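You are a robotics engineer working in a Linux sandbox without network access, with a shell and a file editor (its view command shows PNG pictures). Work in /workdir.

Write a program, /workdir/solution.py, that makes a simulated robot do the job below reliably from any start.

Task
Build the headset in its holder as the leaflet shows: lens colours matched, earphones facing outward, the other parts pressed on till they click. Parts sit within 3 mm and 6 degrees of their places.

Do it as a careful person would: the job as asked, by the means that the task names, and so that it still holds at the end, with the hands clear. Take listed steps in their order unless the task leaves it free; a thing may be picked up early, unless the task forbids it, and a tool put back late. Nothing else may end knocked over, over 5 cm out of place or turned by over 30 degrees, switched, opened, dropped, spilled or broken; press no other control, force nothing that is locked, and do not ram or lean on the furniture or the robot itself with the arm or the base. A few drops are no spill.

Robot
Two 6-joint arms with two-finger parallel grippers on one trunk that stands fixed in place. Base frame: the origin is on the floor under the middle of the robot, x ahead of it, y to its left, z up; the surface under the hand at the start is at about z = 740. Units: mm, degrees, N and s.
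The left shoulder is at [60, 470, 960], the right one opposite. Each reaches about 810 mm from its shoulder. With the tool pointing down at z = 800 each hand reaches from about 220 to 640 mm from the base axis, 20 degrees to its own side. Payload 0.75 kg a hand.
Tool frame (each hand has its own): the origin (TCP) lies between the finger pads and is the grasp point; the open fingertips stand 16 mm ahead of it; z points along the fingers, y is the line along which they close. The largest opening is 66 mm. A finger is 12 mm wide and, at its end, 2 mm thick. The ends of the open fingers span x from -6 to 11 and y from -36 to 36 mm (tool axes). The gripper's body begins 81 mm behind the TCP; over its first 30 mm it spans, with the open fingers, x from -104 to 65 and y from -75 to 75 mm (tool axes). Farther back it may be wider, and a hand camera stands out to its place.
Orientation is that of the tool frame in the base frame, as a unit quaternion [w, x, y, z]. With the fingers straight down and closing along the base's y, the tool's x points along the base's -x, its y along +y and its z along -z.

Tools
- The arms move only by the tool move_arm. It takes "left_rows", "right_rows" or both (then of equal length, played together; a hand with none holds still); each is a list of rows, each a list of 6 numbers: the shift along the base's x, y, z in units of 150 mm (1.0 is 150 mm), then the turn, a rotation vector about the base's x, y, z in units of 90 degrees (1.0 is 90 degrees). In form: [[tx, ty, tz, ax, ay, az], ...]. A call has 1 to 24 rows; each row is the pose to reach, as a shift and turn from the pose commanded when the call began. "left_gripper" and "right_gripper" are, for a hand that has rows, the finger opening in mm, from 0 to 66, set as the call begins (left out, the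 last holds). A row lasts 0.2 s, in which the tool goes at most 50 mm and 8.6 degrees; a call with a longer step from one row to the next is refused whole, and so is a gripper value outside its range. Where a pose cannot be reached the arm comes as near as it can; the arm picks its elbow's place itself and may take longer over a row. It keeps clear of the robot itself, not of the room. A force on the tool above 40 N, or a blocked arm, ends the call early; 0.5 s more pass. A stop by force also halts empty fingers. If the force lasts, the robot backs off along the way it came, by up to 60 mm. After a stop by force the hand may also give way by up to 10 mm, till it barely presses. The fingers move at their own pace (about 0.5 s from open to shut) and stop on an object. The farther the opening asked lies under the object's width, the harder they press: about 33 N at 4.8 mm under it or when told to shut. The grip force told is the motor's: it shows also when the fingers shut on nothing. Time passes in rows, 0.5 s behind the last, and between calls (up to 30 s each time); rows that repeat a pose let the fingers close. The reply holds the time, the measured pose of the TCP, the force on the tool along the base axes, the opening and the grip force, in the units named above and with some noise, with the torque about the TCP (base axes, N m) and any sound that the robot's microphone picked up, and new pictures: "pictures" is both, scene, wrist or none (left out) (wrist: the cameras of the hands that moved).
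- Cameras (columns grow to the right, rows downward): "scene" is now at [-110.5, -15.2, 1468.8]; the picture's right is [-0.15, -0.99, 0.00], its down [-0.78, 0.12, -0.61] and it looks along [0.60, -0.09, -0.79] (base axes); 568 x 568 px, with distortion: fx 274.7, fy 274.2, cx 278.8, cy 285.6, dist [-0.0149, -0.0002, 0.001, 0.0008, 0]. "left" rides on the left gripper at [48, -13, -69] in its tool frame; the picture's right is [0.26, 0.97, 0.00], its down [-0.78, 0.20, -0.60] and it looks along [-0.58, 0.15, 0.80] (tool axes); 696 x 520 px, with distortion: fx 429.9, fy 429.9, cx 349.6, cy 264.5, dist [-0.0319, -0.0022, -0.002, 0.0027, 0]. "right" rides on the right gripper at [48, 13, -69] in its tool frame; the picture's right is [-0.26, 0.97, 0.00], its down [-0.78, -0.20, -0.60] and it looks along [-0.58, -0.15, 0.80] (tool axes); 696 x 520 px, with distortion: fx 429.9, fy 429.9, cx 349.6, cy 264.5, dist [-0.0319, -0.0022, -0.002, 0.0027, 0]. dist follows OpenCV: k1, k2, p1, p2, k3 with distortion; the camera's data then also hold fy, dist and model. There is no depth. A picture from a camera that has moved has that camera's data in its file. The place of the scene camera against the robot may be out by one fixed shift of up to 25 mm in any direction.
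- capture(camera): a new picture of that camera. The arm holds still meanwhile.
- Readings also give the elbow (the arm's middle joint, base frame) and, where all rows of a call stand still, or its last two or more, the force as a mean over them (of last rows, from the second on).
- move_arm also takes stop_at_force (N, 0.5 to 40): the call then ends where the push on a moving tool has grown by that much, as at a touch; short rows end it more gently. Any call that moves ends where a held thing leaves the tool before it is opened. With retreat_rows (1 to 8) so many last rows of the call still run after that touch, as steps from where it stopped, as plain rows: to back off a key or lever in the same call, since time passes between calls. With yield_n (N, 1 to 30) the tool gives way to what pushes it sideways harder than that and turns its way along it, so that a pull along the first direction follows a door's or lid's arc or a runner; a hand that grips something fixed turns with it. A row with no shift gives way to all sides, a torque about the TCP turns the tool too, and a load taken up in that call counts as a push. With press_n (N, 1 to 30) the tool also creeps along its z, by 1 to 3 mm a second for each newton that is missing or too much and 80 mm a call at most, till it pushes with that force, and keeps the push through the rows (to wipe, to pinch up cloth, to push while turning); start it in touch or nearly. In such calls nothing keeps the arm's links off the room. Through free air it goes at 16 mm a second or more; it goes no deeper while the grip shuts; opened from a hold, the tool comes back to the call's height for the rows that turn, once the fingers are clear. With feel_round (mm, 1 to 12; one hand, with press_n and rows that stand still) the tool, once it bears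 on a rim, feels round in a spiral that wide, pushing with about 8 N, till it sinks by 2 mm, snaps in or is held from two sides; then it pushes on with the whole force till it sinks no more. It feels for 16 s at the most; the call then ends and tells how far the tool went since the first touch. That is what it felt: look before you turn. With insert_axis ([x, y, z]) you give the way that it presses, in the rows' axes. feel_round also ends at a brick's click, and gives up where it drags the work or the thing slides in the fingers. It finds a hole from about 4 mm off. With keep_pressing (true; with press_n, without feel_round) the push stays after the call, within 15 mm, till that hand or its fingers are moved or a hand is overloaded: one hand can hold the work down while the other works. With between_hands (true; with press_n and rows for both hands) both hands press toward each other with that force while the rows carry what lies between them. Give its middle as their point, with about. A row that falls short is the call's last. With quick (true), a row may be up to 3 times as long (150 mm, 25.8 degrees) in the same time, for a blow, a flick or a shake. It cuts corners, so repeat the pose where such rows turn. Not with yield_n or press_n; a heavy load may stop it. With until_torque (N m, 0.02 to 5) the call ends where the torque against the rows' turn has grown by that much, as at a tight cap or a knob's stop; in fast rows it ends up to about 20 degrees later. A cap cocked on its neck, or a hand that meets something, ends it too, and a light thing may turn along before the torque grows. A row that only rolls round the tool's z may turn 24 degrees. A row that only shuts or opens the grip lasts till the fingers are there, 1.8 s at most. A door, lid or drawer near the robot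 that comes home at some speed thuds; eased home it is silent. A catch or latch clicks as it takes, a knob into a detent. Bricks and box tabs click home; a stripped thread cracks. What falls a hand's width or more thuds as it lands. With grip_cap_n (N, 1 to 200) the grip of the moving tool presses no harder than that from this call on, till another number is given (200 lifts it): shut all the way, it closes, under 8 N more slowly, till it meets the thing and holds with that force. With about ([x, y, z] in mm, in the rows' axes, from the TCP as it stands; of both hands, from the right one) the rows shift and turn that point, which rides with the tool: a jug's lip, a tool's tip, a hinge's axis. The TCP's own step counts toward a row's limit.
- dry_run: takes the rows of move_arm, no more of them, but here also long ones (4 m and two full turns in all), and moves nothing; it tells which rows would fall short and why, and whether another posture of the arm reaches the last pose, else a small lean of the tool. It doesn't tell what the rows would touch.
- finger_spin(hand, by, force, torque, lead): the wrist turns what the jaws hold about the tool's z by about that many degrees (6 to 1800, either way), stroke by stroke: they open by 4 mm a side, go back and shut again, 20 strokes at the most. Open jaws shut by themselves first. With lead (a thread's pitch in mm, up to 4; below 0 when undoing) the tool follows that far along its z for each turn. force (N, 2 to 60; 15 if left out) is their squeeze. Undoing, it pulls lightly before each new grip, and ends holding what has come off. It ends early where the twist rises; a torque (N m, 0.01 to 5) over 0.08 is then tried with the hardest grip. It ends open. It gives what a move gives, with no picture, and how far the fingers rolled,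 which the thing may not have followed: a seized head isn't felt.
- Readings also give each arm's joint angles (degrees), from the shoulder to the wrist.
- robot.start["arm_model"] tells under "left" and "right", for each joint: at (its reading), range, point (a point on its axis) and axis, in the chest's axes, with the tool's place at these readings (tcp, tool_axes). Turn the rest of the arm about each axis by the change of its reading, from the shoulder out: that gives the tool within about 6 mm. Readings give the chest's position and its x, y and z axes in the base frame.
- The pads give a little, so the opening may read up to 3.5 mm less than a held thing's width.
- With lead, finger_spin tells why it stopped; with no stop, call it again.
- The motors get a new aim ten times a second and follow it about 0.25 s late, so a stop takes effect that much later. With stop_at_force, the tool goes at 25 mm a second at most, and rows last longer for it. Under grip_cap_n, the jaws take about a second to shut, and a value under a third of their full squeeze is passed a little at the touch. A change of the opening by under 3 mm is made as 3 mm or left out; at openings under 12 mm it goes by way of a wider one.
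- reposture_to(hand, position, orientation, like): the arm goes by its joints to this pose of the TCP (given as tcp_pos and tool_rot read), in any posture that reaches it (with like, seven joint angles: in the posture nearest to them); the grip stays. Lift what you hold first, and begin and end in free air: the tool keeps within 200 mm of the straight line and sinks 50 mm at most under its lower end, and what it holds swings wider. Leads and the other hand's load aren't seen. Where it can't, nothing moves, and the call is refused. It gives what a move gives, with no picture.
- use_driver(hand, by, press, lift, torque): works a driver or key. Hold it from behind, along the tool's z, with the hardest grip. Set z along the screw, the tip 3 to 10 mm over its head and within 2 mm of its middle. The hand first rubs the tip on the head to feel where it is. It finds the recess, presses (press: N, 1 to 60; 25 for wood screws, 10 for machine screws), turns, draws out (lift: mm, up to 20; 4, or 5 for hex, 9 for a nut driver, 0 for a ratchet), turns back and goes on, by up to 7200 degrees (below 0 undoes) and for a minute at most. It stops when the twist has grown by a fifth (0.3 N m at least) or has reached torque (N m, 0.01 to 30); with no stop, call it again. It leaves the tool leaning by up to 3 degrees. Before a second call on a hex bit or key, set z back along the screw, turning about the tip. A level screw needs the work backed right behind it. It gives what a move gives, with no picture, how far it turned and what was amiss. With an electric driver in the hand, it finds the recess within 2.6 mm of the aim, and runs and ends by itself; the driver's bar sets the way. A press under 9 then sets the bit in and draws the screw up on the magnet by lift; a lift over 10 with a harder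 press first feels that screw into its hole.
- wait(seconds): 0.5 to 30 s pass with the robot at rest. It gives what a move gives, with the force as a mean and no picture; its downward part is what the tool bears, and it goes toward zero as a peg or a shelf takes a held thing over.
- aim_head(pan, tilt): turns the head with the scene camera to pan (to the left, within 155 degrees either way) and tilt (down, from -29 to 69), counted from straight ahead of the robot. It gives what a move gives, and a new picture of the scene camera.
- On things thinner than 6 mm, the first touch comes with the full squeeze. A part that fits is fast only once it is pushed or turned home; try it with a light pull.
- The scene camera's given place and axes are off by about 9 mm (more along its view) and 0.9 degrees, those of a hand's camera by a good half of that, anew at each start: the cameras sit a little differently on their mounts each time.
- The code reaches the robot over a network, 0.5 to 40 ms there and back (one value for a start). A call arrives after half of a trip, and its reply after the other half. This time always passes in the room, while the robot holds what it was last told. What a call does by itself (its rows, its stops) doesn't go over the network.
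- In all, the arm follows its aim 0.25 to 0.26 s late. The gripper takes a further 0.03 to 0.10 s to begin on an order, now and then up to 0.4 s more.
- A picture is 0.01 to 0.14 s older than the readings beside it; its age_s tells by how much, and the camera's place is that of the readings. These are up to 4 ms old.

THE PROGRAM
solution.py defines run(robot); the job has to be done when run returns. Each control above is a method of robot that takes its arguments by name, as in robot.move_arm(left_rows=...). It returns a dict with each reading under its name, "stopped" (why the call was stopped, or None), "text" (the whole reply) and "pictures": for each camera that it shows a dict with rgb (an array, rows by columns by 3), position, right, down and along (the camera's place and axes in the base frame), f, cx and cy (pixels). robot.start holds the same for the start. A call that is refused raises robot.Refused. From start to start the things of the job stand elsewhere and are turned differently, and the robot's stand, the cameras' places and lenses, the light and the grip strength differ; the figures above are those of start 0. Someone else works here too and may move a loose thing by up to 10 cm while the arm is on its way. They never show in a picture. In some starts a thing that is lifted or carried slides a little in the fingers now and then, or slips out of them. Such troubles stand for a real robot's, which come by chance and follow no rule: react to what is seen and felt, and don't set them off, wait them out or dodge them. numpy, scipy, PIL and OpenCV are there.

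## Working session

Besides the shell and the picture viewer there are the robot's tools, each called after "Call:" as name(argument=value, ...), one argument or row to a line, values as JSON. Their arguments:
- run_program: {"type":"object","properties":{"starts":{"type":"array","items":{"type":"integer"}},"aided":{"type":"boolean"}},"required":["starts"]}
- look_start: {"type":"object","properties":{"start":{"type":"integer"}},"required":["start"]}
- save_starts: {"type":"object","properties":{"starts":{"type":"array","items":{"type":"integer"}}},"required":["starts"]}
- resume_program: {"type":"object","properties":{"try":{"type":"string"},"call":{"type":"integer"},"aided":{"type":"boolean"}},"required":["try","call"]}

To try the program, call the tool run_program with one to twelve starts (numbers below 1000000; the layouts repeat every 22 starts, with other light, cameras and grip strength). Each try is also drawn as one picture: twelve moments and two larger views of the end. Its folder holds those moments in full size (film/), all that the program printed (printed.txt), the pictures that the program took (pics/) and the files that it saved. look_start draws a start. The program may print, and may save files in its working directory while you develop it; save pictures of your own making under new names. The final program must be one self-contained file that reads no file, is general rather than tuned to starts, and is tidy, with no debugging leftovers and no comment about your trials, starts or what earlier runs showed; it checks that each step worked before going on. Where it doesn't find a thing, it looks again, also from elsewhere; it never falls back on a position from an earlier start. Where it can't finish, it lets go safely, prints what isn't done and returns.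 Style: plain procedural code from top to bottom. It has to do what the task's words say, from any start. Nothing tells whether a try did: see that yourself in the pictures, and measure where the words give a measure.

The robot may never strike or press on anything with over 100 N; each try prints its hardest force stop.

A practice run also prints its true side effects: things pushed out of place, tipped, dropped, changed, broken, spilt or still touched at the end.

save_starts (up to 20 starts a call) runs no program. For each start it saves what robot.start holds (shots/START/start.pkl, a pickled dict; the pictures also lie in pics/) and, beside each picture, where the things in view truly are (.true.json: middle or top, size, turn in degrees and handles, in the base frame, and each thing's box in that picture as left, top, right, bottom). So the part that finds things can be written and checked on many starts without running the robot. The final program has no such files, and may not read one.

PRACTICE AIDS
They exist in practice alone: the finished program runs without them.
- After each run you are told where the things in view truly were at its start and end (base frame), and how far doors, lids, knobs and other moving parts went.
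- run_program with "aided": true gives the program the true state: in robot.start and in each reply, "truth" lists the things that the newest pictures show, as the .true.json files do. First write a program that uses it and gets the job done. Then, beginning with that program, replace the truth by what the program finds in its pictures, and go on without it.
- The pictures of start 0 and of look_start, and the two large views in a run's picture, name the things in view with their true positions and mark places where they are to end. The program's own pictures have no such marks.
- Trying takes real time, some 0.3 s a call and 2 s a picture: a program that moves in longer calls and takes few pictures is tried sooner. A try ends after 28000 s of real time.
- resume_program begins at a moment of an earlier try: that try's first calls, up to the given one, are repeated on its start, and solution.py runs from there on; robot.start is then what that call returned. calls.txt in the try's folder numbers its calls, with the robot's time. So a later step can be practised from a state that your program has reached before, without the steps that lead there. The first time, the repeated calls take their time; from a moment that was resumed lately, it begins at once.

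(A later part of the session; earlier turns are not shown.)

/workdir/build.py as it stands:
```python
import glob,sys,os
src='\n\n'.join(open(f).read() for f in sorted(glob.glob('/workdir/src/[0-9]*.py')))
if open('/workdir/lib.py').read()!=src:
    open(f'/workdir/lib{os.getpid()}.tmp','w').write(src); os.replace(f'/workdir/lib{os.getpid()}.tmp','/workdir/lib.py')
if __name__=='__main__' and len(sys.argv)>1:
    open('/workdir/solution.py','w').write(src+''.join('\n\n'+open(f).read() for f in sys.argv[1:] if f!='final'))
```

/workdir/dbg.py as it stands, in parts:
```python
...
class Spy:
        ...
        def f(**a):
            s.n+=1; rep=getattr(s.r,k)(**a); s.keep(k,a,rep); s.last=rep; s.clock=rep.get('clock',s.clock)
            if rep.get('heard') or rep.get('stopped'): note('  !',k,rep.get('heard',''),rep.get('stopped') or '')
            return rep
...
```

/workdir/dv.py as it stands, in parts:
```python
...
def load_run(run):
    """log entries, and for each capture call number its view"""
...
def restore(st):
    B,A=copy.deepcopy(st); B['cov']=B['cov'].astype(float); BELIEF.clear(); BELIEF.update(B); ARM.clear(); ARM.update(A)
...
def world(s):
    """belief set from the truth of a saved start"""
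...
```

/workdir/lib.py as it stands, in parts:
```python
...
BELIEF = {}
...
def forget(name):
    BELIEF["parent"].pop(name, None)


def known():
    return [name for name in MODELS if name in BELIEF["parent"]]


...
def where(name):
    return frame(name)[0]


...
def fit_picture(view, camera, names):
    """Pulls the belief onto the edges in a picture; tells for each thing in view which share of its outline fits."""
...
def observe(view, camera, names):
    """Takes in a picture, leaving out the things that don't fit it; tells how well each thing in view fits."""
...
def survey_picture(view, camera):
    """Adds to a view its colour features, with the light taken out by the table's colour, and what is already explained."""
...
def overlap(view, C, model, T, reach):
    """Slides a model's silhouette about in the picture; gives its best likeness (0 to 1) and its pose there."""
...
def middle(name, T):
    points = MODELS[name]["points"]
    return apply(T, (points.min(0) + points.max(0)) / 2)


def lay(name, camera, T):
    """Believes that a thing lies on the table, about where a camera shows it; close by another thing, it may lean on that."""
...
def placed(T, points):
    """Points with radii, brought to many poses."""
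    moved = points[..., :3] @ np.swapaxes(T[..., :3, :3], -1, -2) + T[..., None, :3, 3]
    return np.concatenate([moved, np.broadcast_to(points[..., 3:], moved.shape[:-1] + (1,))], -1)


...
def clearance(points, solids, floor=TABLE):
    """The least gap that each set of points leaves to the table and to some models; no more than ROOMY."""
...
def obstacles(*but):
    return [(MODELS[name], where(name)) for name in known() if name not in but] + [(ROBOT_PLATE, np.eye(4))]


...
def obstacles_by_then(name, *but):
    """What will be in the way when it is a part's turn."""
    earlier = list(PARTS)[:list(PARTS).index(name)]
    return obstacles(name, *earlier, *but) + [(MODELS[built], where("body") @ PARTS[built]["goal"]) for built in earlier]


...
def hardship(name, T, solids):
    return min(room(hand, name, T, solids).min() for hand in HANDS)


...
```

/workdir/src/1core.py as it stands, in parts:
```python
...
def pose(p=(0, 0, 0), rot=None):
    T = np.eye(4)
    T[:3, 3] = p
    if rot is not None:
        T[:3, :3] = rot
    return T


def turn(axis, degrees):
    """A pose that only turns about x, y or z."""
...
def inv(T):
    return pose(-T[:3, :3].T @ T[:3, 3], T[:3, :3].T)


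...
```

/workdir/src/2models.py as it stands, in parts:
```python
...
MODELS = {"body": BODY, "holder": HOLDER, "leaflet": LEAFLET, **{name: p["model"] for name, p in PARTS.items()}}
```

```bash
cd /workdir; export OMP_NUM_THREADS=1; python3 t_aim.py 014_start2;  nt(){ grep -v ' obs ' runs/$1/notes.txt | awk -F'[][ ]' "\$2>=$2 && \$2<=$3" | cut -c1-${4:-200} | sed -E 's/<[0-9,-]+,777 y-(89|90|91) t0 f748>//'; }; nt 020_start61 325 392; echo; nt 020_start54 262 304; echo; nt 020_start52 41 72; nt 020_start52 310 345
```

```text
014_start2 right before 293 30 mean [-1.2 -0.1 -0.8  0.1  0.1 -0. ] sd [1.7 1.6 1.6 0.3 0.2 0.3]
   stop stopped in row 15 (right hand): the force on the tool passed sag nudge [ 4.2  1.4  9.5  0.4 -1.3  0.1] planned aim [-41.7  -7.6 -38.6 -12.8  20.3  85.1]
014_start2 right before 372 8 mean [-2.1  6.3  4.  -0.7 -0.1 -0.3] sd [1.1 1.1 1.1 0.2 0.2 0.2]
   stop short sag nudge [-2.4 -1.7 12.7  1.  -1.3  0. ] planned aim [ 18.3   7.7 -79.3  -5.8   4.5  10.6]
014_start2 left end 10 mean [-0.9 -0.4 -1.4 -0.   0.   0. ] sd [0.9 1.1 2.4 0.2 0.2 0.3]
[325 555] MARK build left earphone
[325 555] PLAN left earphone 4.98 right 102 body [ 0. 87. 98.] 
[325 555] TAKE left earphone right 102 lean 44
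[334 569]  grip 0.47 32.8 [ 354. -326.  801.] <355,-324,800 y-119 t0 f782> 
[334 569] INSERT left earphone right lean 49 [ 38.  51.  60.  55.  47. -79.]
[336 574]  grip 0.46 32.8 [-5.  -2.2 95.6  0.8  0.1 -0.2] <492,26,950 y-91 t3 f931> 
[336 574]  catch [1. 1.]
[341 579]   bear r 4 [2. 1. 4.] [-2.2 -1.8 80.3  6.7 -6.3 -0.1] <492,25,936 y-91 t11 f914> 
[342 581]   bear r 4 [-6. -6.  4.] [-1.3 -0.5 80.4  6.2 -5.8  0.1] <494,26,936 y-90 t10 f915> 
[343 584]   bear r 4 [-9. -8.  1.] [ 0.1  0.3 79.6 -0.2  0.1 -0.1] <497,29,934 y-91 t2 f916> 
[344 584]  grip 0.4 32.8 [-0.6 -0.1 79.7 -0.2  0.1 -0.1] <497,29,934 y-91 t2 f916> 
[345 586]   bear r 7 [-6. -5.  5.] [-1.  -0.5 79.7  0.  -0.3  0. ] <496,28,934 y-91 t2 f916> 
[346 588]   bear r 6 [-7. -7.  4.] [-0.9 -1.  79.6 -0.2 -0.3  0.1] <496,28,934 y-91 t1 f916> 
[347 588]  grip 0.41 32.8 [-0.9 -1.  79.6 -0.2 -0.3  0.1] <496,28,934 y-91 t1 f916> 
[349 590]  grip 0.42 32.8 [-2.8 -4.8 83.7 -3.   1.7  2.2] <496,28,938 y-91 t1 f920> 
[354 602]  BESIDE [-2.6  1.  85.7  1.9  0.5  0.3] <496,28,943 y-91 t2 f925> 
[354 602]  catch [-1.  1.]
[359 607]   bear r 4 [ 0. -0.  5.] [ 1.9 -2.4 77.1  6.3  6.3  0.1] <502,23,935 y-92 t9 f914> 
[360 609]   bear r 4 [7. 2. 2.] [ 1.2 -2.3 77.2  6.2  6.4 -0.4] <502,24,935 y-92 t9 f914> 
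[361 611]   bear r 4 [-4. -5. -2.] [-7.8  4.6 76.4 -0.5  0.6  0.5] <491,33,934 y-91 t1 f916> 
[362 611]  grip 0.42 32.8 [-7.4  2.5 80.5 -1.9  2.3  4.6] <491,33,934 y-91 t1 f916> 
[363 614]   bear r 7 [-7. -5.  8.] [-4.5  3.4 80.7  0.3  0.2  0.2] <493,33,934 y-95 t1 f916> 
[364 615]   bear r 6 [-7. -5.  6.] [-4.5  3.  80.6  0.2  0.1  0.6] <493,33,934 y-95 t2 f916> 
[365 615]  grip 0.38 32.8 [-5.   3.  80.7  0.2  0.1  0.6] <493,33,934 y-95 t2 f916> 
[367 617]  grip 0.4 32.8 [ 6.5 -6.4 92.6 -0.2  0.2 -0.3] <505,24,947 y-96 t2 f928> 
[372 629]  BESIDE [ 8.2 -2.9 96.7  1.4  0.  -0.8] <506,24,950 y-96 t2 f931> 
[372 629]  catch [1. 1.]
[377 634]   bear r 4 [6. 3. 6.] [-2.5 -4.4 81.7  6.6 -6.3  0. ] <494,21,935 y-95 t9 f914> 
[378 637]   bear r 4 [-10.  -9.   5.] [-0.5 -0.7 81.8  6.4 -6.   0.5] <496,25,935 y-94 t9 f914> <498,-64,778 y-90 t1 f748>
[379 639]   bear r 4 [-9. -6.  2.] [ 0.3  0.1 81.5  0.1  0.1 -0.3] <498,27,934 y-95 t3 f915> 
[380 639]  grip 0.3 32.8 [ 0.3  0.1 81.5  0.1  0.1 -0.3] <498,27,934 y-95 t3 f915> 
[381 642]   bear r 7 [-5. -5.  8.] [-0.8 -0.4 81.5  0.  -0.3  0.2] <497,27,934 y-95 t3 f915> 
[382 644]   bear r 6 [-4. -4.  5.] [-1.6 -0.9 81.3 -0.1 -0.1  0.3] <496,26,934 y-95 t3 f915> 
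[383 644]  grip 0.44 32.8 [-1.1 -4.9 80.6 -7.6  0.3  2.6] <496,26,934 y-95 t3 f915> 
[385 645]  grip 0.48 32.8 [ 0.7 -0.  90.1 -1.6  0.3  0.8] <498,29,945 y-97 t5 f925> 
[390 658]  BESIDE [ 1.2  2.6 92.   3.6 -0.2  0.4] <498,28,946 y-97 t5 f927> 
[390 658]  catch [ 1. -1.]

[269 443]  grip 0.74 8.1 [309. -63. 795.] <313,-64,796 y90 t1 f776> 
[269 443] INSERT face cushion right lean 15 [ 32.  54.  49.  15.  71. -64.]
[272 450]  grip 0.55 9.7 [ 2.  -3.2 34.5  3.8 -4.   0.4] <497,-117,837 y-90 t1 f816> 
[272 450]  catch [-1. -1.]
[277 459]   bear r 6 [ 2.  0. 13.] [ 5.1  3.6 10.2  1.4 -2.2  0. ] <501,-109,813 y-90 t1 f793> 
[278 461]   bear r 6 [7. 4. 6.] [ 0.1 -3.2  6.3  0.4 -2.   0.5] <496,-115,809 y-90 t1 f789> 
[279 463]   bear r 6 [-7. -5.  9.] [ 0.2 -3.   6.5 -0.4 -0.5  0.3] <497,-115,808 y-90 t2 f788> 
[280 463]  grip 0.45 11.1 [ 0.4 -4.7  5.6 -2.4 -0.7 -0.1] <497,-115,808 y-90 t2 f788> 
[281 467]   bear r 7 [-11.  -8.  10.] [ 1.5 -3.   5.3 -0.3 -0.4  0. ] <498,-114,809 y-90 t2 f788> 
[282 469]   bear r 6 [-10.  -8.  11.] [ 2.1 -2.7  5.3 -0.3 -0.4  0.1] <498,-114,809 y-90 t2 f788> 
[283 469]  grip 0.42 11.1 [ 1.1 -4.1  4.8 -2.  -0.9  0. ] <498,-114,809 y-90 t2 f788> 
[285 473]  grip 0.5 11.1 [-1.8 -1.5 13.1 -0.3  0.1 -0.2] <496,-110,816 y-90 t3 f793> 
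[290 494]  BESIDE [-1.8  4.2 13.8  2.2  2.3 -0.1] <496,-110,820 y-91 t4 f797> 
[290 494]  catch [1. 1.]
[295 501]   bear r 6 [-10.  -5.   4.] [-2.7 -0.8  3.6 -0.7  1.4 -0.2] <495,-115,810 y-90 t3 f788> 
[296 503]   bear r 6 [-16. -12.   7.] [ 2.4  0.6  4.9 -1.4  1.5 -0.1] <499,-113,811 y-90 t3 f789> 
[297 505]   bear r 6 [8. 3. 4.] [ 2.   0.4  2.5 -0.3 -0.  -0.2] <499,-114,809 y-90 t2 f788> 
[298 505]  grip 0.47 11.1 [ 1.   0.3  3.4  0.7  0.6 -0.1] <499,-114,809 y-90 t2 f788> 
[299 510]   bear r 7 [-11.  -8.   8.] [ 0.8  0.3  2.7 -0.1 -0.3 -0. ] <499,-113,808 y-90 t1 f789> 
[300 512]   bear r 6 [-8. -5.  9.] [ 0.9  0.3  2.8 -0.1 -0.2 -0. ] <499,-113,809 y-90 t1 f789> 
[301 512]  grip 0.47 11.1 [ 0.9  0.2  3.1 -0.2 -0.1 -0. ] <499,-113,808 y-90 t1 f789> 
[303 518]  let go [ 1.   0.3  3.  -0.2 -0.2 -0.1] <498,-114,808 y-90 t0 f789> 
[304 518] POKE face cushion

[41 84] missing []
[41 84] MARK surveyed
[41 84] MARK build nose guard
[41 84] PLAN nose guard 8.07 right 391 None [350. -30. 740.] 
[41 84] TAKE nose guard right 391 lean 42
[43 93] TROUBLE the nose guard isn't where it was
[47 97] FIND nose guard [ 389. -137.  749.] <387,-143,749 y97 t78 f740> 
[53 112]  found [ 391. -139.  749.] <387,-143,749 y97 t78 f740>  tilt 76
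[53 112] MARK build nose guard
[53 112] PLAN nose guard 10.1 right 335 None [ 506. -230.  747.] 
[53 112] TAKE nose guard right 335 lean 20
[64 138]  grip 0.64 21.1 [ 391. -140.  787.] <386,-144,787 y97 t78 f778> 
[64 138] TROUBLE the right arm has no free way
[67 142] GET RID nose guard
[67 142] TROUBLE the right arm has no free way
[70 145] GET RID nose guard
[72 150]  grip 0.69 21.1 [ 500. -242.  781.] <494,-247,781 y0 t89 f774> 
[312 517]  grip 0.71 5.0 [ 2.6 -0.9 39.8 -0.5 -1.5  0.3] <497,123,889 y90 t0 f825> 
[318 533]  BESIDE [ 1.5 -0.7 38.  -0.4 -1.3  0.3] <497,123,887 y90 t1 f823> 
[318 533]  catch [ 1. -1.]
[323 539]   bear l 4 [-1.  2.  3.] [-1.6  2.2 19.   6.   6.   0.5] <501,119,870 y90 t10 f805> 
[324 541]   bear l 4 [-5.  7.  2.] [-0.8 -1.3 16.5  6.2  6.7  0. ] <502,115,868 y89 t11 f802> 
[325 543]   bear l 4 [ 4. -5.  0.] [ 1.2 -2.9 17.7 -0.3 -0.2 -0.1] <497,121,870 y90 t2 f805> 
[326 543]  grip 0.76 5.0 [ 0.7 -2.4 17.9 -0.1 -0.1 -0.3] <497,121,870 y90 t2 f805> 
[327 546]   bear l 7 [ 1. -2.  5.] [-0.1 -1.5 17.9 -0.4 -0.3  0.2] <496,122,870 y90 t2 f805> 
[328 548]   bear l 12 [ 3. -4.  7.] [-1.  -0.4 17.9 -0.4  0.1  0.3] <496,123,870 y90 t2 f805> 
[329 550]   bear l 6 [ 1. -2.  8.] [-0.9 -0.8 17.9 -0.6 -0.1  0.4] <495,123,870 y90 t2 f805> 
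[330 550]  grip 0.74 5.0 [-2.1 -1.4 18.  -1.   0.4  0.1] <495,123,870 y90 t2 f805> 
[332 551]  grip 0.79 5.0 [-2.5  3.  29.4  0.5  0.4  0.1] <495,126,881 y90 t2 f816> 
[337 564]  BESIDE [-1.1 -0.2 34.1  0.  -0.1 -0.1] <496,123,885 y90 t2 f821> 
[337 564]  catch [-1.  1.]
[342 570]   bear l 4 [-2.  3.  0.] [ 0.9 -0.8 12.1 -6.  -5.6  0.4] <492,129,862 y90 t7 f797> 
[343 572]   bear l 4 [ 8. -9. -4.] [-1.   0.2 11.1 -6.3 -5.6  0.2] <491,130,862 y90 t8 f796> 
[344 574]   bear l 4 [-4.  3. -0.] [-4.5  1.6 11.1  0.2  0.6  0. ] <495,124,862 y90 t1 f798> 
[345 574]  grip 0.75 5.0 [-2.1  0.6 11.4 -0.5 -0.5 -0.1] <495,124,862 y90 t1 f798> 
```

```bash
cd /workdir; export OMP_NUM_THREADS=1; grep -l "POKE head band" runs/*/notes.txt; cat > t_twin.py <<'E'
from dv import *
import sys,re
for run in sys.argv[1:]:
    L,view=load_run(run); N=open(f'runs/{run}/notes.txt').read()
    for m in re.finditer(r'\[(\d+) \d+\] TAKE (nose guard|\w+ earphone|face cushion)',N):
        name=m[2]; e=[e for e in L if e[0]=='observe' and e[1]>int(m[1])][0]
        if e[5].get(name,0)<0.3: continue
        restore(e[4]); v=view(e[1],e[2]); f=observe(v,e[2],e[3]); T=where(name); b=copy.deepcopy(BELIEF); out=[]
        forget(name); survey_picture(v,e[2]); c=pose(middle(name,T))
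        for yaw in (0,180,90,270):
            BELIEF.update(copy.deepcopy(b)); lay(name,e[2],c@turn('z',yaw)@inv(c)@T)
            ft=fit_picture(v,e[2],[name]).get(name,0); out.append((ft,overlap(v,where(e[2]),MODELS[name],where(name),0)[0]))
        o=np.array(out); s=o[:,1]*np.sqrt(o[:,0])
        print(run[2:].replace('_start',':'),e[1],name[:9],'up' if T[2,2]>.9 else 'side',round(f[name],2),'fit',o[:,0],'score',s,'<<<' if o[1:,0].max()>o[0,0]-0.05 else '',flush=True)
E
(python3 t_twin.py $(ls runs | grep -E '^0(18|19)') > /tmp/a & python3 t_twin.py $(ls runs | grep -E '^020') > /tmp/b; wait); cat /tmp/a /tmp/b > /tmp/tw; grep -c . /tmp/tw; grep '<<<' /tmp/tw; awk '{print $3,$4}' /tmp/tw | sort | uniq -c; grep '0:61' /tmp/tw
```

```text
145
8:1 116 nose guar up 0.76 fit [0.76 0.75 0.28 0.34] score [0.82 0.81 0.39 0.43] <<<
8:2 99 nose guar up 0.6 fit [0.62 0.62 0.29 0.28] score [0.65 0.65 0.39 0.38] <<<
8:4 87 nose guar up 0.63 fit [0.66 0.65 0.22 0.16] score [0.7  0.7  0.33 0.28] <<<
8:4 238 face cush up 0.58 fit [0.59 0.56 0.18 0.16] score [0.64 0.61 0.27 0.2 ] <<<
8:6 60 nose guar up 0.69 fit [0.69 0.71 0.25 0.23] score [0.77 0.77 0.39 0.37] <<<
9:14 100 nose guar up 0.69 fit [0.69 0.68 0.25 0.26] score [0.78 0.78 0.38 0.4 ] <<<
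9:15 122 nose guar up 0.78 fit [0.78 0.77 0.31 0.23] score [0.83 0.83 0.4  0.36] <<<
9:18 115 nose guar up 0.65 fit [0.67 0.67 0.27 0.22] score [0.8  0.8  0.42 0.38] <<<
9:19 103 nose guar up 0.69 fit [0.7  0.69 0.17 0.18] score [0.78 0.77 0.31 0.32] <<<
9:3 130 nose guar up 0.74 fit [0.74 0.74 0.31 0.26] score [0.77 0.77 0.43 0.4 ] <<<
9:5 62 nose guar up 0.66 fit [0.66 0.65 0.29 0.3 ] score [0.78 0.77 0.42 0.42] <<<
9:8 105 nose guar side 0.31 fit [0.31 0.3  0.29 0.29] score [0.47 0.46 0.46 0.45] <<<
9:8 125 nose guar side 0.32 fit [0.31 0.29 0.4  0.34] score [0.44 0.43 0.46 0.42] <<<
9:9 84 nose guar up 0.67 fit [0.66 0.66 0.12 0.24] score [0.77 0.77 0.26 0.37] <<<
0:44 69 nose guar up 0.66 fit [0.66 0.67 0.29 0.3 ] score [0.74 0.75 0.42 0.43] <<<
0:51 74 nose guar up 0.67 fit [0.68 0.68 0.3  0.31] score [0.78 0.78 0.43 0.43] <<<
0:52 103 nose guar up 0.71 fit [0.73 0.72 0.36 0.34] score [0.8  0.8  0.45 0.44] <<<
0:54 69 nose guar up 0.68 fit [0.68 0.68 0.29 0.32] score [0.74 0.74 0.4  0.43] <<<
0:55 86 nose guar up 0.58 fit [0.58 0.57 0.27 0.26] score [0.69 0.68 0.42 0.41] <<<
0:56 76 nose guar up 0.69 fit [0.69 0.71 0.22 0.24] score [0.76 0.77 0.34 0.35] <<<
0:57 115 nose guar up 0.73 fit [0.74 0.73 0.33 0.32] score [0.76 0.76 0.44 0.44] <<<
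0:60 92 nose guar up 0.66 fit [0.67 0.67 0.14 0.18] score [0.76 0.76 0.27 0.31] <<<
0:61 62 nose guar up 0.46 fit [0.48 0.48 0.27 0.27] score [0.6  0.6  0.41 0.41] <<<
0:61 327 left earp up 0.38 fit [0.36 0.75 0.24 0.3 ] score [0.42 0.63 0.28 0.35] <<<
0:63 117 nose guar up 0.72 fit [0.72 0.7  0.22 0.23] score [0.79 0.78 0.35 0.37] <<<
0:64 115 nose guar up 0.68 fit [0.69 0.69 0.28 0.15] score [0.58 0.58 0.31 0.23] <<<
0:65 66 nose guar up 0.73 fit [0.74 0.73 0.38 0.39] score [0.81 0.8  0.47 0.48] <<<
     29 face cush
     30 left earp
     59 nose guar
     27 right ear
0:61 42 nose guar side 0.7 fit [0.71 0.36 0.32 0.36] score [0.81 0.52 0.5  0.55] 
0:61 62 nose guar up 0.46 fit [0.48 0.48 0.27 0.27] score [0.6  0.6  0.41 0.41] <<<
0:61 210 face cush up 0.61 fit [0.61 0.5  0.16 0.15] score [0.7  0.62 0.27 0.2 ] 
0:61 327 left earp up 0.38 fit [0.36 0.75 0.24 0.3 ] score [0.42 0.63 0.28 0.35] <<<
0:61 426 left earp up 0.61 fit [0.63 0.26 0.19 0.17] score [0.7  0.44 0.33 0.32] 
0:61 447 left earp up 0.73 fit [0.74 0.3  0.25 0.29] score [0.73 0.45 0.34 0.39] 
0:61 481 right ear up 0.71 fit [0.72 0.37 0.23 0.21] score [0.78 0.54 0.35 0.32] 
```

```bash
cd /workdir; export OMP_NUM_THREADS=1; cat > t_risk.py <<'E'
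from dv import *
import sys
rng=np.random.default_rng(0)
for s in map(int,sys.argv[1:]):
    world(s); B=where('body')[:3,3]; out=[]
    for n in ['left earphone','right earphone','head band','strap dial']:
        if n not in known(): continue
        T=where(n); sol=obstacles_by_then(n); bad=tot=0; pts=MODELS[n]['points'][::3]@np.eye(3,4)
        for k in range(14):
            a=k*2.4; r=40+60*((k*0.618)%1); M=pose([r*np.cos(a),r*np.sin(a),0])@T
            if clearance(placed(M,pts),sol,0)<3 or M[0,3]<B[0]-235: continue
            tot+=1; bad+=not np.isfinite(hardship(n,M,sol))
        h=hardship(n,T,sol)
        if bad or h>4: out.append(f"{n.split()[-1]}{(middle(n,T)-B)[:2].round().astype(int)} now {hardship(n,T,obstacles(n)):.1f} later {h:.1f} bad {bad}/{tot}")
    print(s,B[:2].astype(int),' | '.join(out),flush=True)
E
(python3 t_risk.py 0 1 2 3 4 5 6 7 8 9 10 > /tmp/a & python3 t_risk.py 11 12 13 14 15 16 17 18 19 20 21 >/tmp/b; wait); cat /tmp/a /tmp/b
```

```text
0 [ 447 -115] earphone[125 -44] now 0.4 later 0.4 bad 1/9
1 [547  85] 
2 [ 497 -115] 
3 [497 -65] earphone[119 -77] now 0.9 later 3.5 bad 4/9
4 [597  35] dial[  25 -135] now inf later 1.1 bad 1/6
5 [497  35] 
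6 [547  35] dial[  81 -148] now inf later 0.9 bad 3/10
7 [497  35] earphone[  48 -161] now 3.1 later 0.2 bad 1/9
8 [497  35] 
9 [497  35] earphone[  84 -145] now 0.8 later 0.8 bad 3/10
10 [ 497 -115] earphone[-39 142] now 0.6 later 0.6 bad 1/10
11 [ 547 -115] band[ 115 -350] now 1.3 later 1.3 bad 1/13
12 [547  35] band[  92 -345] now 1.1 later 1.1 bad 1/13 | dial[127 105] now 2.5 later 2.1 bad 6/10
13 [497 -65] earphone[  78 -145] now 0.2 later 0.2 bad 1/10
14 [547 -15] earphone[ 125 -140] now 2.1 later inf bad 4/11
15 [547 -15] dial[112 -71] now inf later inf bad 6/9
16 [497  35] earphone[  82 -158] now 1.1 later 0.4 bad 2/11
17 [497 -65] band[ 218 -296] now 1.0 later 1.0 bad 1/11
18 [497  85] 
19 [497 -15] dial[116 -98] now 1.2 later 1.4 bad 3/10
20 [547 -15] band[ 135 -266] now 5.1 later 5.1 bad 4/12
21 [497 -65] 
```

```bash
cd /workdir; ls; wc -l src/*.py; cat build.py; cat ed.py
```

```text
RUNS
an1.py
an10.py
an2.py
an3.py
an4.py
an5.py
an6.py
an7.py
an8.py
an9.py
arm1.pkl
arm_data.py
arm_fit.py
arm_fit2.py
ba.py
body.pkl
build.py
clicks.py
core.py
crop.py
dbg.py
dbg2.py
dev.py
dv.py
e1.py
e2.py
e3.py
e4.py
e5.py
e6.py
e7.py
ed.py
finger.pkl
fit_body.py
fit_finger.py
fit_parts.py
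hyst.py
lay.py
lib.py
lib0.py
mont.py
ov.py
parts.pkl
pics
plot.py
pm.py
refit.py
rf_c2.py
rf_cushion.py
runs
shots
solution.py
src
src_v1
src_v2
src_v3
start0
stiff.py
summ.py
t_aim.py
t_catch.py
t_col.py
t_d2.py
t_det.py
t_dial.py
t_drift.py
t_dry.py
t_f2.py
t_f3.py
t_feat.py
t_find.py
t_hand.py
t_hard.py
t_hard2.py
t_leaf.py
t_n8.py
t_n9.py
t_nose.py
t_obs.py
t_plan.py
t_poke.py
t_rake.py
t_rake2.py
t_risk.py
t_spot.py
t_spot2.py
t_strap.py
t_sum.py
t_twin.py
t_yaw.py
v
  268 src/1core.py
  150 src/2models.py
   63 src/3arm.py
  240 src/4belief.py
  169 src/5find.py
  227 src/6plan.py
  156 src/7move.py
  102 src/80survey.py
   86 src/81take.py
  184 src/90fit.py
   67 src/91rake.py
  100 src/92run.py
 1812 total
import glob,sys,os
src='\n\n'.join(open(f).read() for f in sorted(glob.glob('/workdir/src/[0-9]*.py')))
if open('/workdir/lib.py').read()!=src:
    open(f'/workdir/lib{os.getpid()}.tmp','w').write(src); os.replace(f'/workdir/lib{os.getpid()}.tmp','/workdir/lib.py')
if __name__=='__main__' and len(sys.argv)>1:
    open('/workdir/solution.py','w').write(src+''.join('\n\n'+open(f).read() for f in sys.argv[1:] if f!='final'))
def sub(f,a,b,n=1):
    f='/workdir/src/'+f if not f.startswith('/') else f
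    s=open(f).read(); assert s.count(a)>=1,(f,a); assert n==0 or s.count(a)==1,('many',f,a); open(f,'w').write(s.replace(a,b))
```

```bash
cd /workdir; cat src/1core.py src/3arm.py
```

```text
import contextlib
import copy
import functools
import itertools

import cv2
import numpy as np
from scipy.spatial import ConvexHull, cKDTree
from scipy.spatial.transform import Rotation

# ---------------------------------------------------------------- poses


def pose(p=(0, 0, 0), rot=None):
    T = np.eye(4)
    T[:3, 3] = p
    if rot is not None:
        T[:3, :3] = rot
    return T


def turn(axis, degrees):
    """A pose that only turns about x, y or z."""
    i, j = {"x": (1, 2), "y": (2, 0), "z": (0, 1)}[axis]
    c, s = np.cos(np.radians(degrees)), np.sin(np.radians(degrees))
    T = np.eye(4)
    T[i, i], T[i, j], T[j, i], T[j, j] = c, -s, s, c
    return T


def inv(T):
    return pose(-T[:3, :3].T @ T[:3, 3], T[:3, :3].T)


def apply(T, points):
    return np.asarray(points, float) @ T[:3, :3].T + T[:3, 3]


def nudged(T, d):
    """T shifted by d[:3] (mm) and turned about its own origin by the rotation vector d[3:] (degrees)."""
    return pose(T[:3, 3] + d[:3], cv2.Rodrigues(np.radians(np.asarray(d[3:], float)))[0] @ T[:3, :3])


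def between(A, B):
    """The nudge that takes pose A to pose B."""
    return np.r_[B[:3, 3] - A[:3, 3], Rotation.from_matrix(B[:3, :3] @ A[:3, :3].T).as_rotvec(degrees=True)]


def norm(v):
    return np.linalg.norm(v, axis=-1)


def first(entry):
    return entry[0]


# ---------------------------------------------------------------- solid models


def box(x0, x1, y0, y1, z0, z1):
    return np.array([(x, y, z) for x in (x0, x1) for y in (y0, y1) for z in (z0, z1)], float)


def slab(half_x, half_y, z0, z1, x=0.0, y=0.0):
    return box(x - half_x, x + half_x, y - half_y, y + half_y, z0, z1)


def drum(*levels, y=0.0, sides=32):
    """Points of a round solid, from (radius, z) levels."""
    a = np.arange(sides) * 2 * np.pi / sides
    return np.array([(r * np.cos(t), y + r * np.sin(t), z) for r, z in levels for t in a])


def rounded(half_x, half_y, radius, *levels):
    """Points of a slab with round corners, from (inset, z) levels."""
    return np.array([(sx * (half_x - radius + (radius - inset) * np.cos(t)), sy * (half_y - radius + (radius - inset) * np.sin(t)), z)
                     for inset, z in levels for sx in (-1, 1) for sy in (-1, 1) for t in np.radians([0, 22.5, 45, 67.5, 90])])


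def hull(points):
    """Planes (outward normal, offset) and edges (two ends, two face normals) of a convex body."""
    h = ConvexHull(points)
    normal = h.equations[:, :3]
    edges = [(*points[np.delete(h.simplices[i], k)], normal[i], normal[j])
             for i in range(len(normal)) for k, j in enumerate(h.neighbors[i]) if j > i and normal[i] @ normal[j] < 0.9999]
    distinct = np.unique(h.equations.round(3) + 0.0, axis=0, return_index=True)[1]
    return h.equations[distinct], np.array(edges)


def shape(*solids):
    """A model made of (colour, points) or (colour, points, points of a hole through it) convex solids."""
    made, edges = [], []
    for colour, points, *hole in solids:
        planes, own = hull(points)
        edges.append(own)
        made.append({"colour": np.array(colour, float), "points": points, "planes": planes, "hole": None})
        if hole:
            walls, own = hull(hole[0])
            made[-1]["hole"] = walls[norm(walls[:, None] - planes).min(1) > 0.01]
            edges.append(own)
    return {"solids": made, "edges": np.concatenate(edges), "points": np.vstack([s["points"] for s in made])}


# ---------------------------------------------------------------- pictures


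def prepare(picture):
    """A picture freed of distortion, in brightness and two colour-difference channels."""
    K = np.array([[picture["f"], 0, picture["cx"]], [0, picture["fy"], picture["cy"]], [0, 0, 1]])
    height, width = picture["rgb"].shape[:2]
    maps = cv2.initUndistortRectifyMap(K, np.array(picture["dist"], float), None, K, (width, height), cv2.CV_32FC1)
    rgb = cv2.remap(picture["rgb"].astype(np.float32), *maps, cv2.INTER_LINEAR, borderMode=cv2.BORDER_REPLICATE)
    told = pose(picture["position"], Rotation.from_matrix(np.c_[picture["right"], picture["down"], picture["along"]]).as_matrix())
    return {"rgb": rgb, "ycc": cv2.GaussianBlur(rgb @ CHANNELS.T, (0, 0), 0.7), "f": K[[0, 1], [0, 1]], "c": K[:2, 2],
            "size": np.array([width, height]), "told": told}


CHANNELS = np.array([[0.33, 0.34, 0.33], [0.8, 0, -0.8], [-0.6, 1.2, -0.6]], np.float32)
WOOD = np.array([185.0, 155.0, 95.0])


def project(view, points):
    return points[..., :2] / np.maximum(points[..., 2:], 1e-3) * view["f"] + view["c"]


def rays(view, pixels):
    return np.concatenate([(pixels - view["c"]) / view["f"], np.ones(pixels.shape[:-1] + (1,))], -1)


def sample(image, pixels):
    """An image's values at rows of pixels."""
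    if not pixels.size:
        return np.zeros(pixels.shape[:2] + image.shape[2:], np.float32)
    return cv2.remap(image, pixels.astype(np.float32), None, cv2.INTER_LINEAR, borderMode=cv2.BORDER_REPLICATE)


def crossing(planes, origin, directions):
    """Depths at which rays enter and leave a convex body, and the faces there."""
    along = directions @ planes[:, :3].T
    depth = -(planes[:, :3] @ origin + planes[:, 3]) / np.where(np.abs(along) < 1e-9, 1e-9, along)
    entering, leaving = np.where(along <= -1e-9, depth, -np.inf), np.where(along > -1e-9, depth, np.inf)
    return entering.max(1), leaving.min(1), entering.argmax(1), leaving.argmin(1)


def cast(view, scene, up, pixels):
    """Depth, index in the scene and expected colour at some pixels; the scene lists (model, pose in the camera)."""
    directions = rays(view, pixels)
    depth, owner, colour = np.full(len(pixels), 1e4), np.full(len(pixels), -1), np.tile(WOOD, (len(pixels), 1))
    for index, (model, T) in enumerate(scene):
        origin, own_up = inv(T)[:3, 3], up @ T[:3, :3]
        near = covered(view, apply(T, model["points"]), pixels, np.arange(len(pixels)))
        for solid in model["solids"] if len(near) else ():
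            at = covered(view, apply(T, solid["points"]), pixels, near)
            if not len(at):
                continue
            d = directions[at] @ T[:3, :3]
            enter, leave, face, _ = crossing(solid["planes"], origin, d)
            light = 0.72 + 0.28 * (solid["planes"][face, :3] @ own_up)
            if solid["hole"] is not None:
                hole_in, hole_out, _, face = crossing(solid["hole"], origin, d)
                hollow = (hole_in <= enter) & (enter < hole_out)
                enter = np.where(hollow, hole_out, enter)
                light = np.where(hollow, 0.55 - 0.2 * (solid["hole"][face, :3] @ own_up), light)
            hit = (enter < leave) & (enter > 1) & (enter < depth[at])
            depth[at[hit]], owner[at[hit]], colour[at[hit]] = enter[hit], index, light[hit, None] * solid["colour"]
    return depth, owner, colour


def covered(view, points, pixels, among):
    """Those of the pixels that lie in the box round the picture of some points."""
    if points[:, 2].max() < 1:
        return among[:0]
    if points[:, 2].min() < 1:
        return among
    corners, p = project(view, points), pixels[among]
    low, high = corners.min(0), corners.max(0)
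    return among[(p[:, 0] >= low[0]) & (p[:, 0] <= high[0]) & (p[:, 1] >= low[1]) & (p[:, 1] <= high[1])]


def outline(view, scene, up, wanted, spacing=7.0):
    """Points on the visible edges of the wanted scene members, each with the colour steps expected across it."""
    found = []
    for index in wanted:
        model, T = scene[index]
        a, b, n1, n2 = model["edges"].transpose(1, 0, 2)
        sight = a - inv(T)[:3, 3]
        shown = ((n1 * n2).sum(1) < 0.75) | ((n1 * sight).sum(1) * (n2 * sight).sum(1) < 0)
        a, b = a[shown], b[shown]
        distance = np.maximum(np.minimum(apply(T, a)[:, 2], apply(T, b)[:, 2]), 50)
        ends = np.cumsum(norm(b - a) * view["f"][0] / distance / spacing)
        marks = np.arange(0.5, ends[-1])
        edge = np.searchsorted(ends, marks)
        starts = np.r_[0, ends[:-1]]
        points = a[edge] + (b - a)[edge] * ((marks - starts[edge]) / (ends - starts)[edge])[:, None]
        seen = apply(T, points)
        pixels = project(view, seen)
        step = project(view, seen + ((b - a) / norm(b - a)[:, None])[edge] @ T[:3, :3].T * 0.1) - pixels
        good = (seen[:, 2] > 15) & (pixels > 8).all(1) & (pixels < view["size"] - 9).all(1) & (norm(step) * seen[:, 2] > 0.03 * view["f"][0])
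        normal = step[:, ::-1] * [1, -1] / (norm(step)[:, None] + 1e-9)
        found.append(np.c_[np.full(len(points), index), points, pixels, normal, seen[:, 2]][good])
    found = np.vstack(found)
    found = found[cast(view, scene, up, found[:, 4:6])[0] > found[:, 8] - 0.7]
    across = found[:, None, 4:6] + found[:, None, 6:8] * np.arange(-4.5, 5)[:, None]
    depth, owner, colour = cast(view, scene, up, across.reshape(-1, 2))
    behind = sample(view["ycc"], found[:, None, 4:6] + found[:, None, 6:8] * np.repeat([-7, 7], 5)[:, None])
    colour = np.where(owner.reshape(-1, 10, 1) < 0, behind, colour.reshape(-1, 10, 3) @ CHANNELS.T)
    steps = np.diff(colour, axis=1)
    hidden = ((owner.reshape(-1, 10) != found[:, :1]) & (depth.reshape(-1, 10) < found[:, 8:] - 3)).any(1)
    keep = (norm(steps[:, 4]) > 7) & (norm(steps[:, 4]) > 0.3 * norm(steps).max(1)) & ~hidden
    found, steps, colour = found[keep], steps[keep], colour[keep]
    # Between two colours of like brightness, the light decides which is the darker: there brightness counts for little.
    gain = np.ones((len(found), 3))
    gain[:, 0] = np.clip(np.maximum(np.abs(np.log(colour[:, 5, 0] / colour[:, 4, 0])) / 0.8, 1.5 - norm(steps[:, 4, 1:]) / 30), 0.25, 1)
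    blur = np.exp(-0.5 * ((np.arange(9)[:, None] - np.arange(9)) / 1.15) ** 2) / 2.88
    return {"owner": found[:, 0].astype(int), "points": found[:, 1:4], "pixels": found[:, 4:6], "normal": found[:, 6:8], "gain": gain,
            "steps": np.einsum("jk,nkc->njc", blur, steps) * PROFILE[:, None] * gain[:, None]}


PROFILE = np.exp(-0.5 * (np.arange(-4, 5) / 3.0) ** 2)


def edge_matches(view, edges, reach):
    """For each outline point the three best shifts along its normal (pixels), and how alike the picture is there."""
    tangent = edges["normal"][:, ::-1] * [1, -1]
    line = edges["pixels"][:, None] + edges["normal"][:, None] * np.arange(-reach - 5.5, reach + 6)[:, None]
    colour = sum(sample(view["ycc"], line + tangent[:, None] * k) for k in (-2, 0, 2)) / 3 * edges["gain"][:, None]
    windows = np.lib.stride_tricks.sliding_window_view(np.diff(colour, axis=1), 9, axis=1) * PROFILE
    expected = np.sqrt((edges["steps"] ** 2).sum((1, 2)))[:, None]
    response = np.einsum("nsck,nkc->ns", windows, edges["steps"]) / expected
    alike = response / np.sqrt((windows ** 2).sum((2, 3)) + (0.2 * expected) ** 2 + 2)
    left, middle, right = response[:, :-2], response[:, 1:-1], response[:, 2:]
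    peak = np.where((middle > left) & (middle >= right), np.maximum(alike[:, 1:-1], 0), 0)
    shift = np.arange(-reach, reach + 1) + np.clip(0.5 * (right - left) / np.maximum(2 * middle - left - right, 1e-6), -1, 1)
    best = np.argsort(-peak, axis=1)[:, :3]
    return np.take_along_axis(shift, best, 1), np.take_along_axis(peak, best, 1)


def pull(shifts, alike, predicted, spread):
    """The shift that each point asks for, given the predicted one, and the trust in it."""
    weight = alike ** 3 * np.exp(-0.5 * ((shifts - predicted[:, None]) / spread) ** 2)
    total = weight.sum(1)
    return (weight * shifts).sum(1) / (total + 1e-9), total / (total + 0.12)


def pixel_slopes(view, T, points, normal):
    """Change of each point's place along its normal (pixels) with a nudge of its model's pose in the camera."""
    seen = apply(T, points)
    g = normal * view["f"] / seen[:, 2:]
    g = np.c_[g, -(g * seen[:, :2]).sum(1) / seen[:, 2]]
    return np.c_[g, np.radians(np.cross(seen - T[:3, 3], g))]


def best_shift(view, edges, reach, stride=2):
    """The shift of a whole outline (pixels) at which the picture is most like it, and how alike."""
    if stride not in view:
        smooth = cv2.GaussianBlur(view["ycc"], (0, 0), 0.8 * stride)[::stride, ::stride]
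        slope = np.concatenate([np.gradient(smooth, axis=1), np.gradient(smooth, axis=0)], 2)
        view[stride] = slope / np.sqrt((slope ** 2).sum(2, keepdims=True) + 6.0 ** 2)
    n = int(reach / stride)
    step = edges["steps"][:, 2:7].sum(1)
    step /= np.sqrt((step ** 2).sum(1, keepdims=True) + 12.0 ** 2)
    wanted = np.c_[step * edges["normal"][:, :1], step * edges["normal"][:, 1:]].astype(np.float32)
    corner = np.round(edges["pixels"] / stride).astype(int)
    low, high = corner.min(0), corner.max(0) + 1
    field = np.pad(view[stride], ((n, n + 1), (n, n + 1), (0, 0)))[low[1]:high[1] + 2 * n, low[0]:high[0] + 2 * n]
    score = sum(field[y:y + 2 * n + 1, x:x + 2 * n + 1] @ w for (x, y), w in zip(corner - low, wanted)) / norm(wanted).sum()
    y, x = np.unravel_index(score.argmax(), score.shape)
    return np.array([x - n, y - n], float) * stride, score[y, x]
# ---------------------------------------------------------------- the arms

HANDS = ("left", "right")
SHOULDER = {"left": np.array([60, 470, 960.0]), "right": np.array([60, -470, 960.0])}
MIRROR = {"left": np.array([-1, 1, 1, -1, 1, -1]), "right": np.ones(6)}
UPPER_ARM, FOREARM, HAND_LENGTH, ELBOW_BEND = 305.94, 300.0, 199.7, 11.31


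def links(hand, q):
    """The frames of the six joints and of the tool, counted from the shoulder."""
    q = q * MIRROR[hand]
    steps = [turn("z", q[0]), turn("y", q[1] + ELBOW_BEND), pose(UPPER_ARM * Z) @ turn("y", q[2] - ELBOW_BEND),
             pose(FOREARM * Z) @ turn("z", q[3]), turn("y", q[4]), turn("z", q[5]), pose(HAND_LENGTH * Z)]
    return np.array(list(itertools.accumulate(steps, np.matmul)))


def read_pose(hand, q):
    """The pose that the robot tells for these joint angles."""
    return pose(SHOULDER[hand]) @ links(hand, q)[6]


def joint_slopes(hand, q, point=None):
    """The nudge of the tool, or of a point that rides with it, for one degree at each joint."""
    frames = links(hand, q)
    axes = frames[range(6), :3, [2, 1, 1, 2, 1, 2]] * MIRROR[hand][:, None]
    lever = (frames[6, :3, 3] if point is None else point) - frames[:6, :3, 3]
    return np.c_[np.radians(np.cross(axes, lever)), axes].T


def angles_for(hand, T):
    """Joint angles for one or many tool poses counted from the shoulder; out of reach, the elbow is straight."""
    wrist = T[..., :3, 3] - HAND_LENGTH * T[..., :3, 2]
    d = np.clip(norm(wrist), 50, UPPER_ARM + FOREARM - 0.1)
    swing, slope = np.arctan2(wrist[..., 1], wrist[..., 0]), np.arctan2(norm(wrist[..., :2]), wrist[..., 2])
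    upper = slope - np.arccos((UPPER_ARM ** 2 + d ** 2 - FOREARM ** 2) / (2 * UPPER_ARM * d))
    fore = slope + np.arccos((FOREARM ** 2 + d ** 2 - UPPER_ARM ** 2) / (2 * FOREARM * d))
    c, s, cf, sf = np.cos(swing), np.sin(swing), np.cos(fore), np.sin(fore)
    W = np.stack([c * cf, s * cf, -sf, -s, c, 0 * c, c * sf, s * sf, cf], -1).reshape(c.shape + (3, 3)) @ T[..., :3, :3]
    q = np.stack([swing, upper, fore - upper, np.arctan2(W[..., 1, 2], W[..., 0, 2]), np.arccos(np.clip(W[..., 2, 2], -1, 1)),
                  np.arctan2(W[..., 2, 1], -W[..., 2, 0])], -1)
    return (np.degrees(q) + [0, -ELBOW_BEND, ELBOW_BEND, 0, 0, 0]) * MIRROR[hand]


def sag(hand, q):
    """Degrees by which the arm's own weight pulls each joint off its command."""
    frames = links(hand, q)
    weights = [(2, 7.85, 0.7 * frames[2, :3, 3]), (3, 7.36, apply(frames[2], 0.55 * FOREARM * Z)),
               (5, 1.18, apply(frames[5], 45 * Z)), (6, 7.06, apply(frames[5], [-8, 0, 95]))]
    torque = sum(-np.degrees(joint_slopes(hand, q, point)[2]) * newtons / 1000 * (np.arange(6) < carried_by)
                 for carried_by, newtons, point in weights)
    return torque * [0, 0.135, 0.135, 0.9, 0.5, 0]


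def told_pose(reply, hand):
    return pose(reply[f"{hand}_tcp_pos"], Rotation.from_quat(np.roll(reply[f"{hand}_tool_rot"], -1)).as_matrix())


def told_angles(reply, hand):
    """The joint angles, sharpened with the more finely told pose of the tool."""
    q = np.delete(reply[f"{hand}_joint angles"], 2)
    scale = np.array([0.08] * 3 + [0.04] * 3)
    slopes = np.vstack([joint_slopes(hand, q) / scale[:, None], np.eye(6) / 0.04])
    return q + np.linalg.lstsq(slopes, np.r_[between(read_pose(hand, q), told_pose(reply, hand)) / scale, np.zeros(6)], rcond=None)[0]
```

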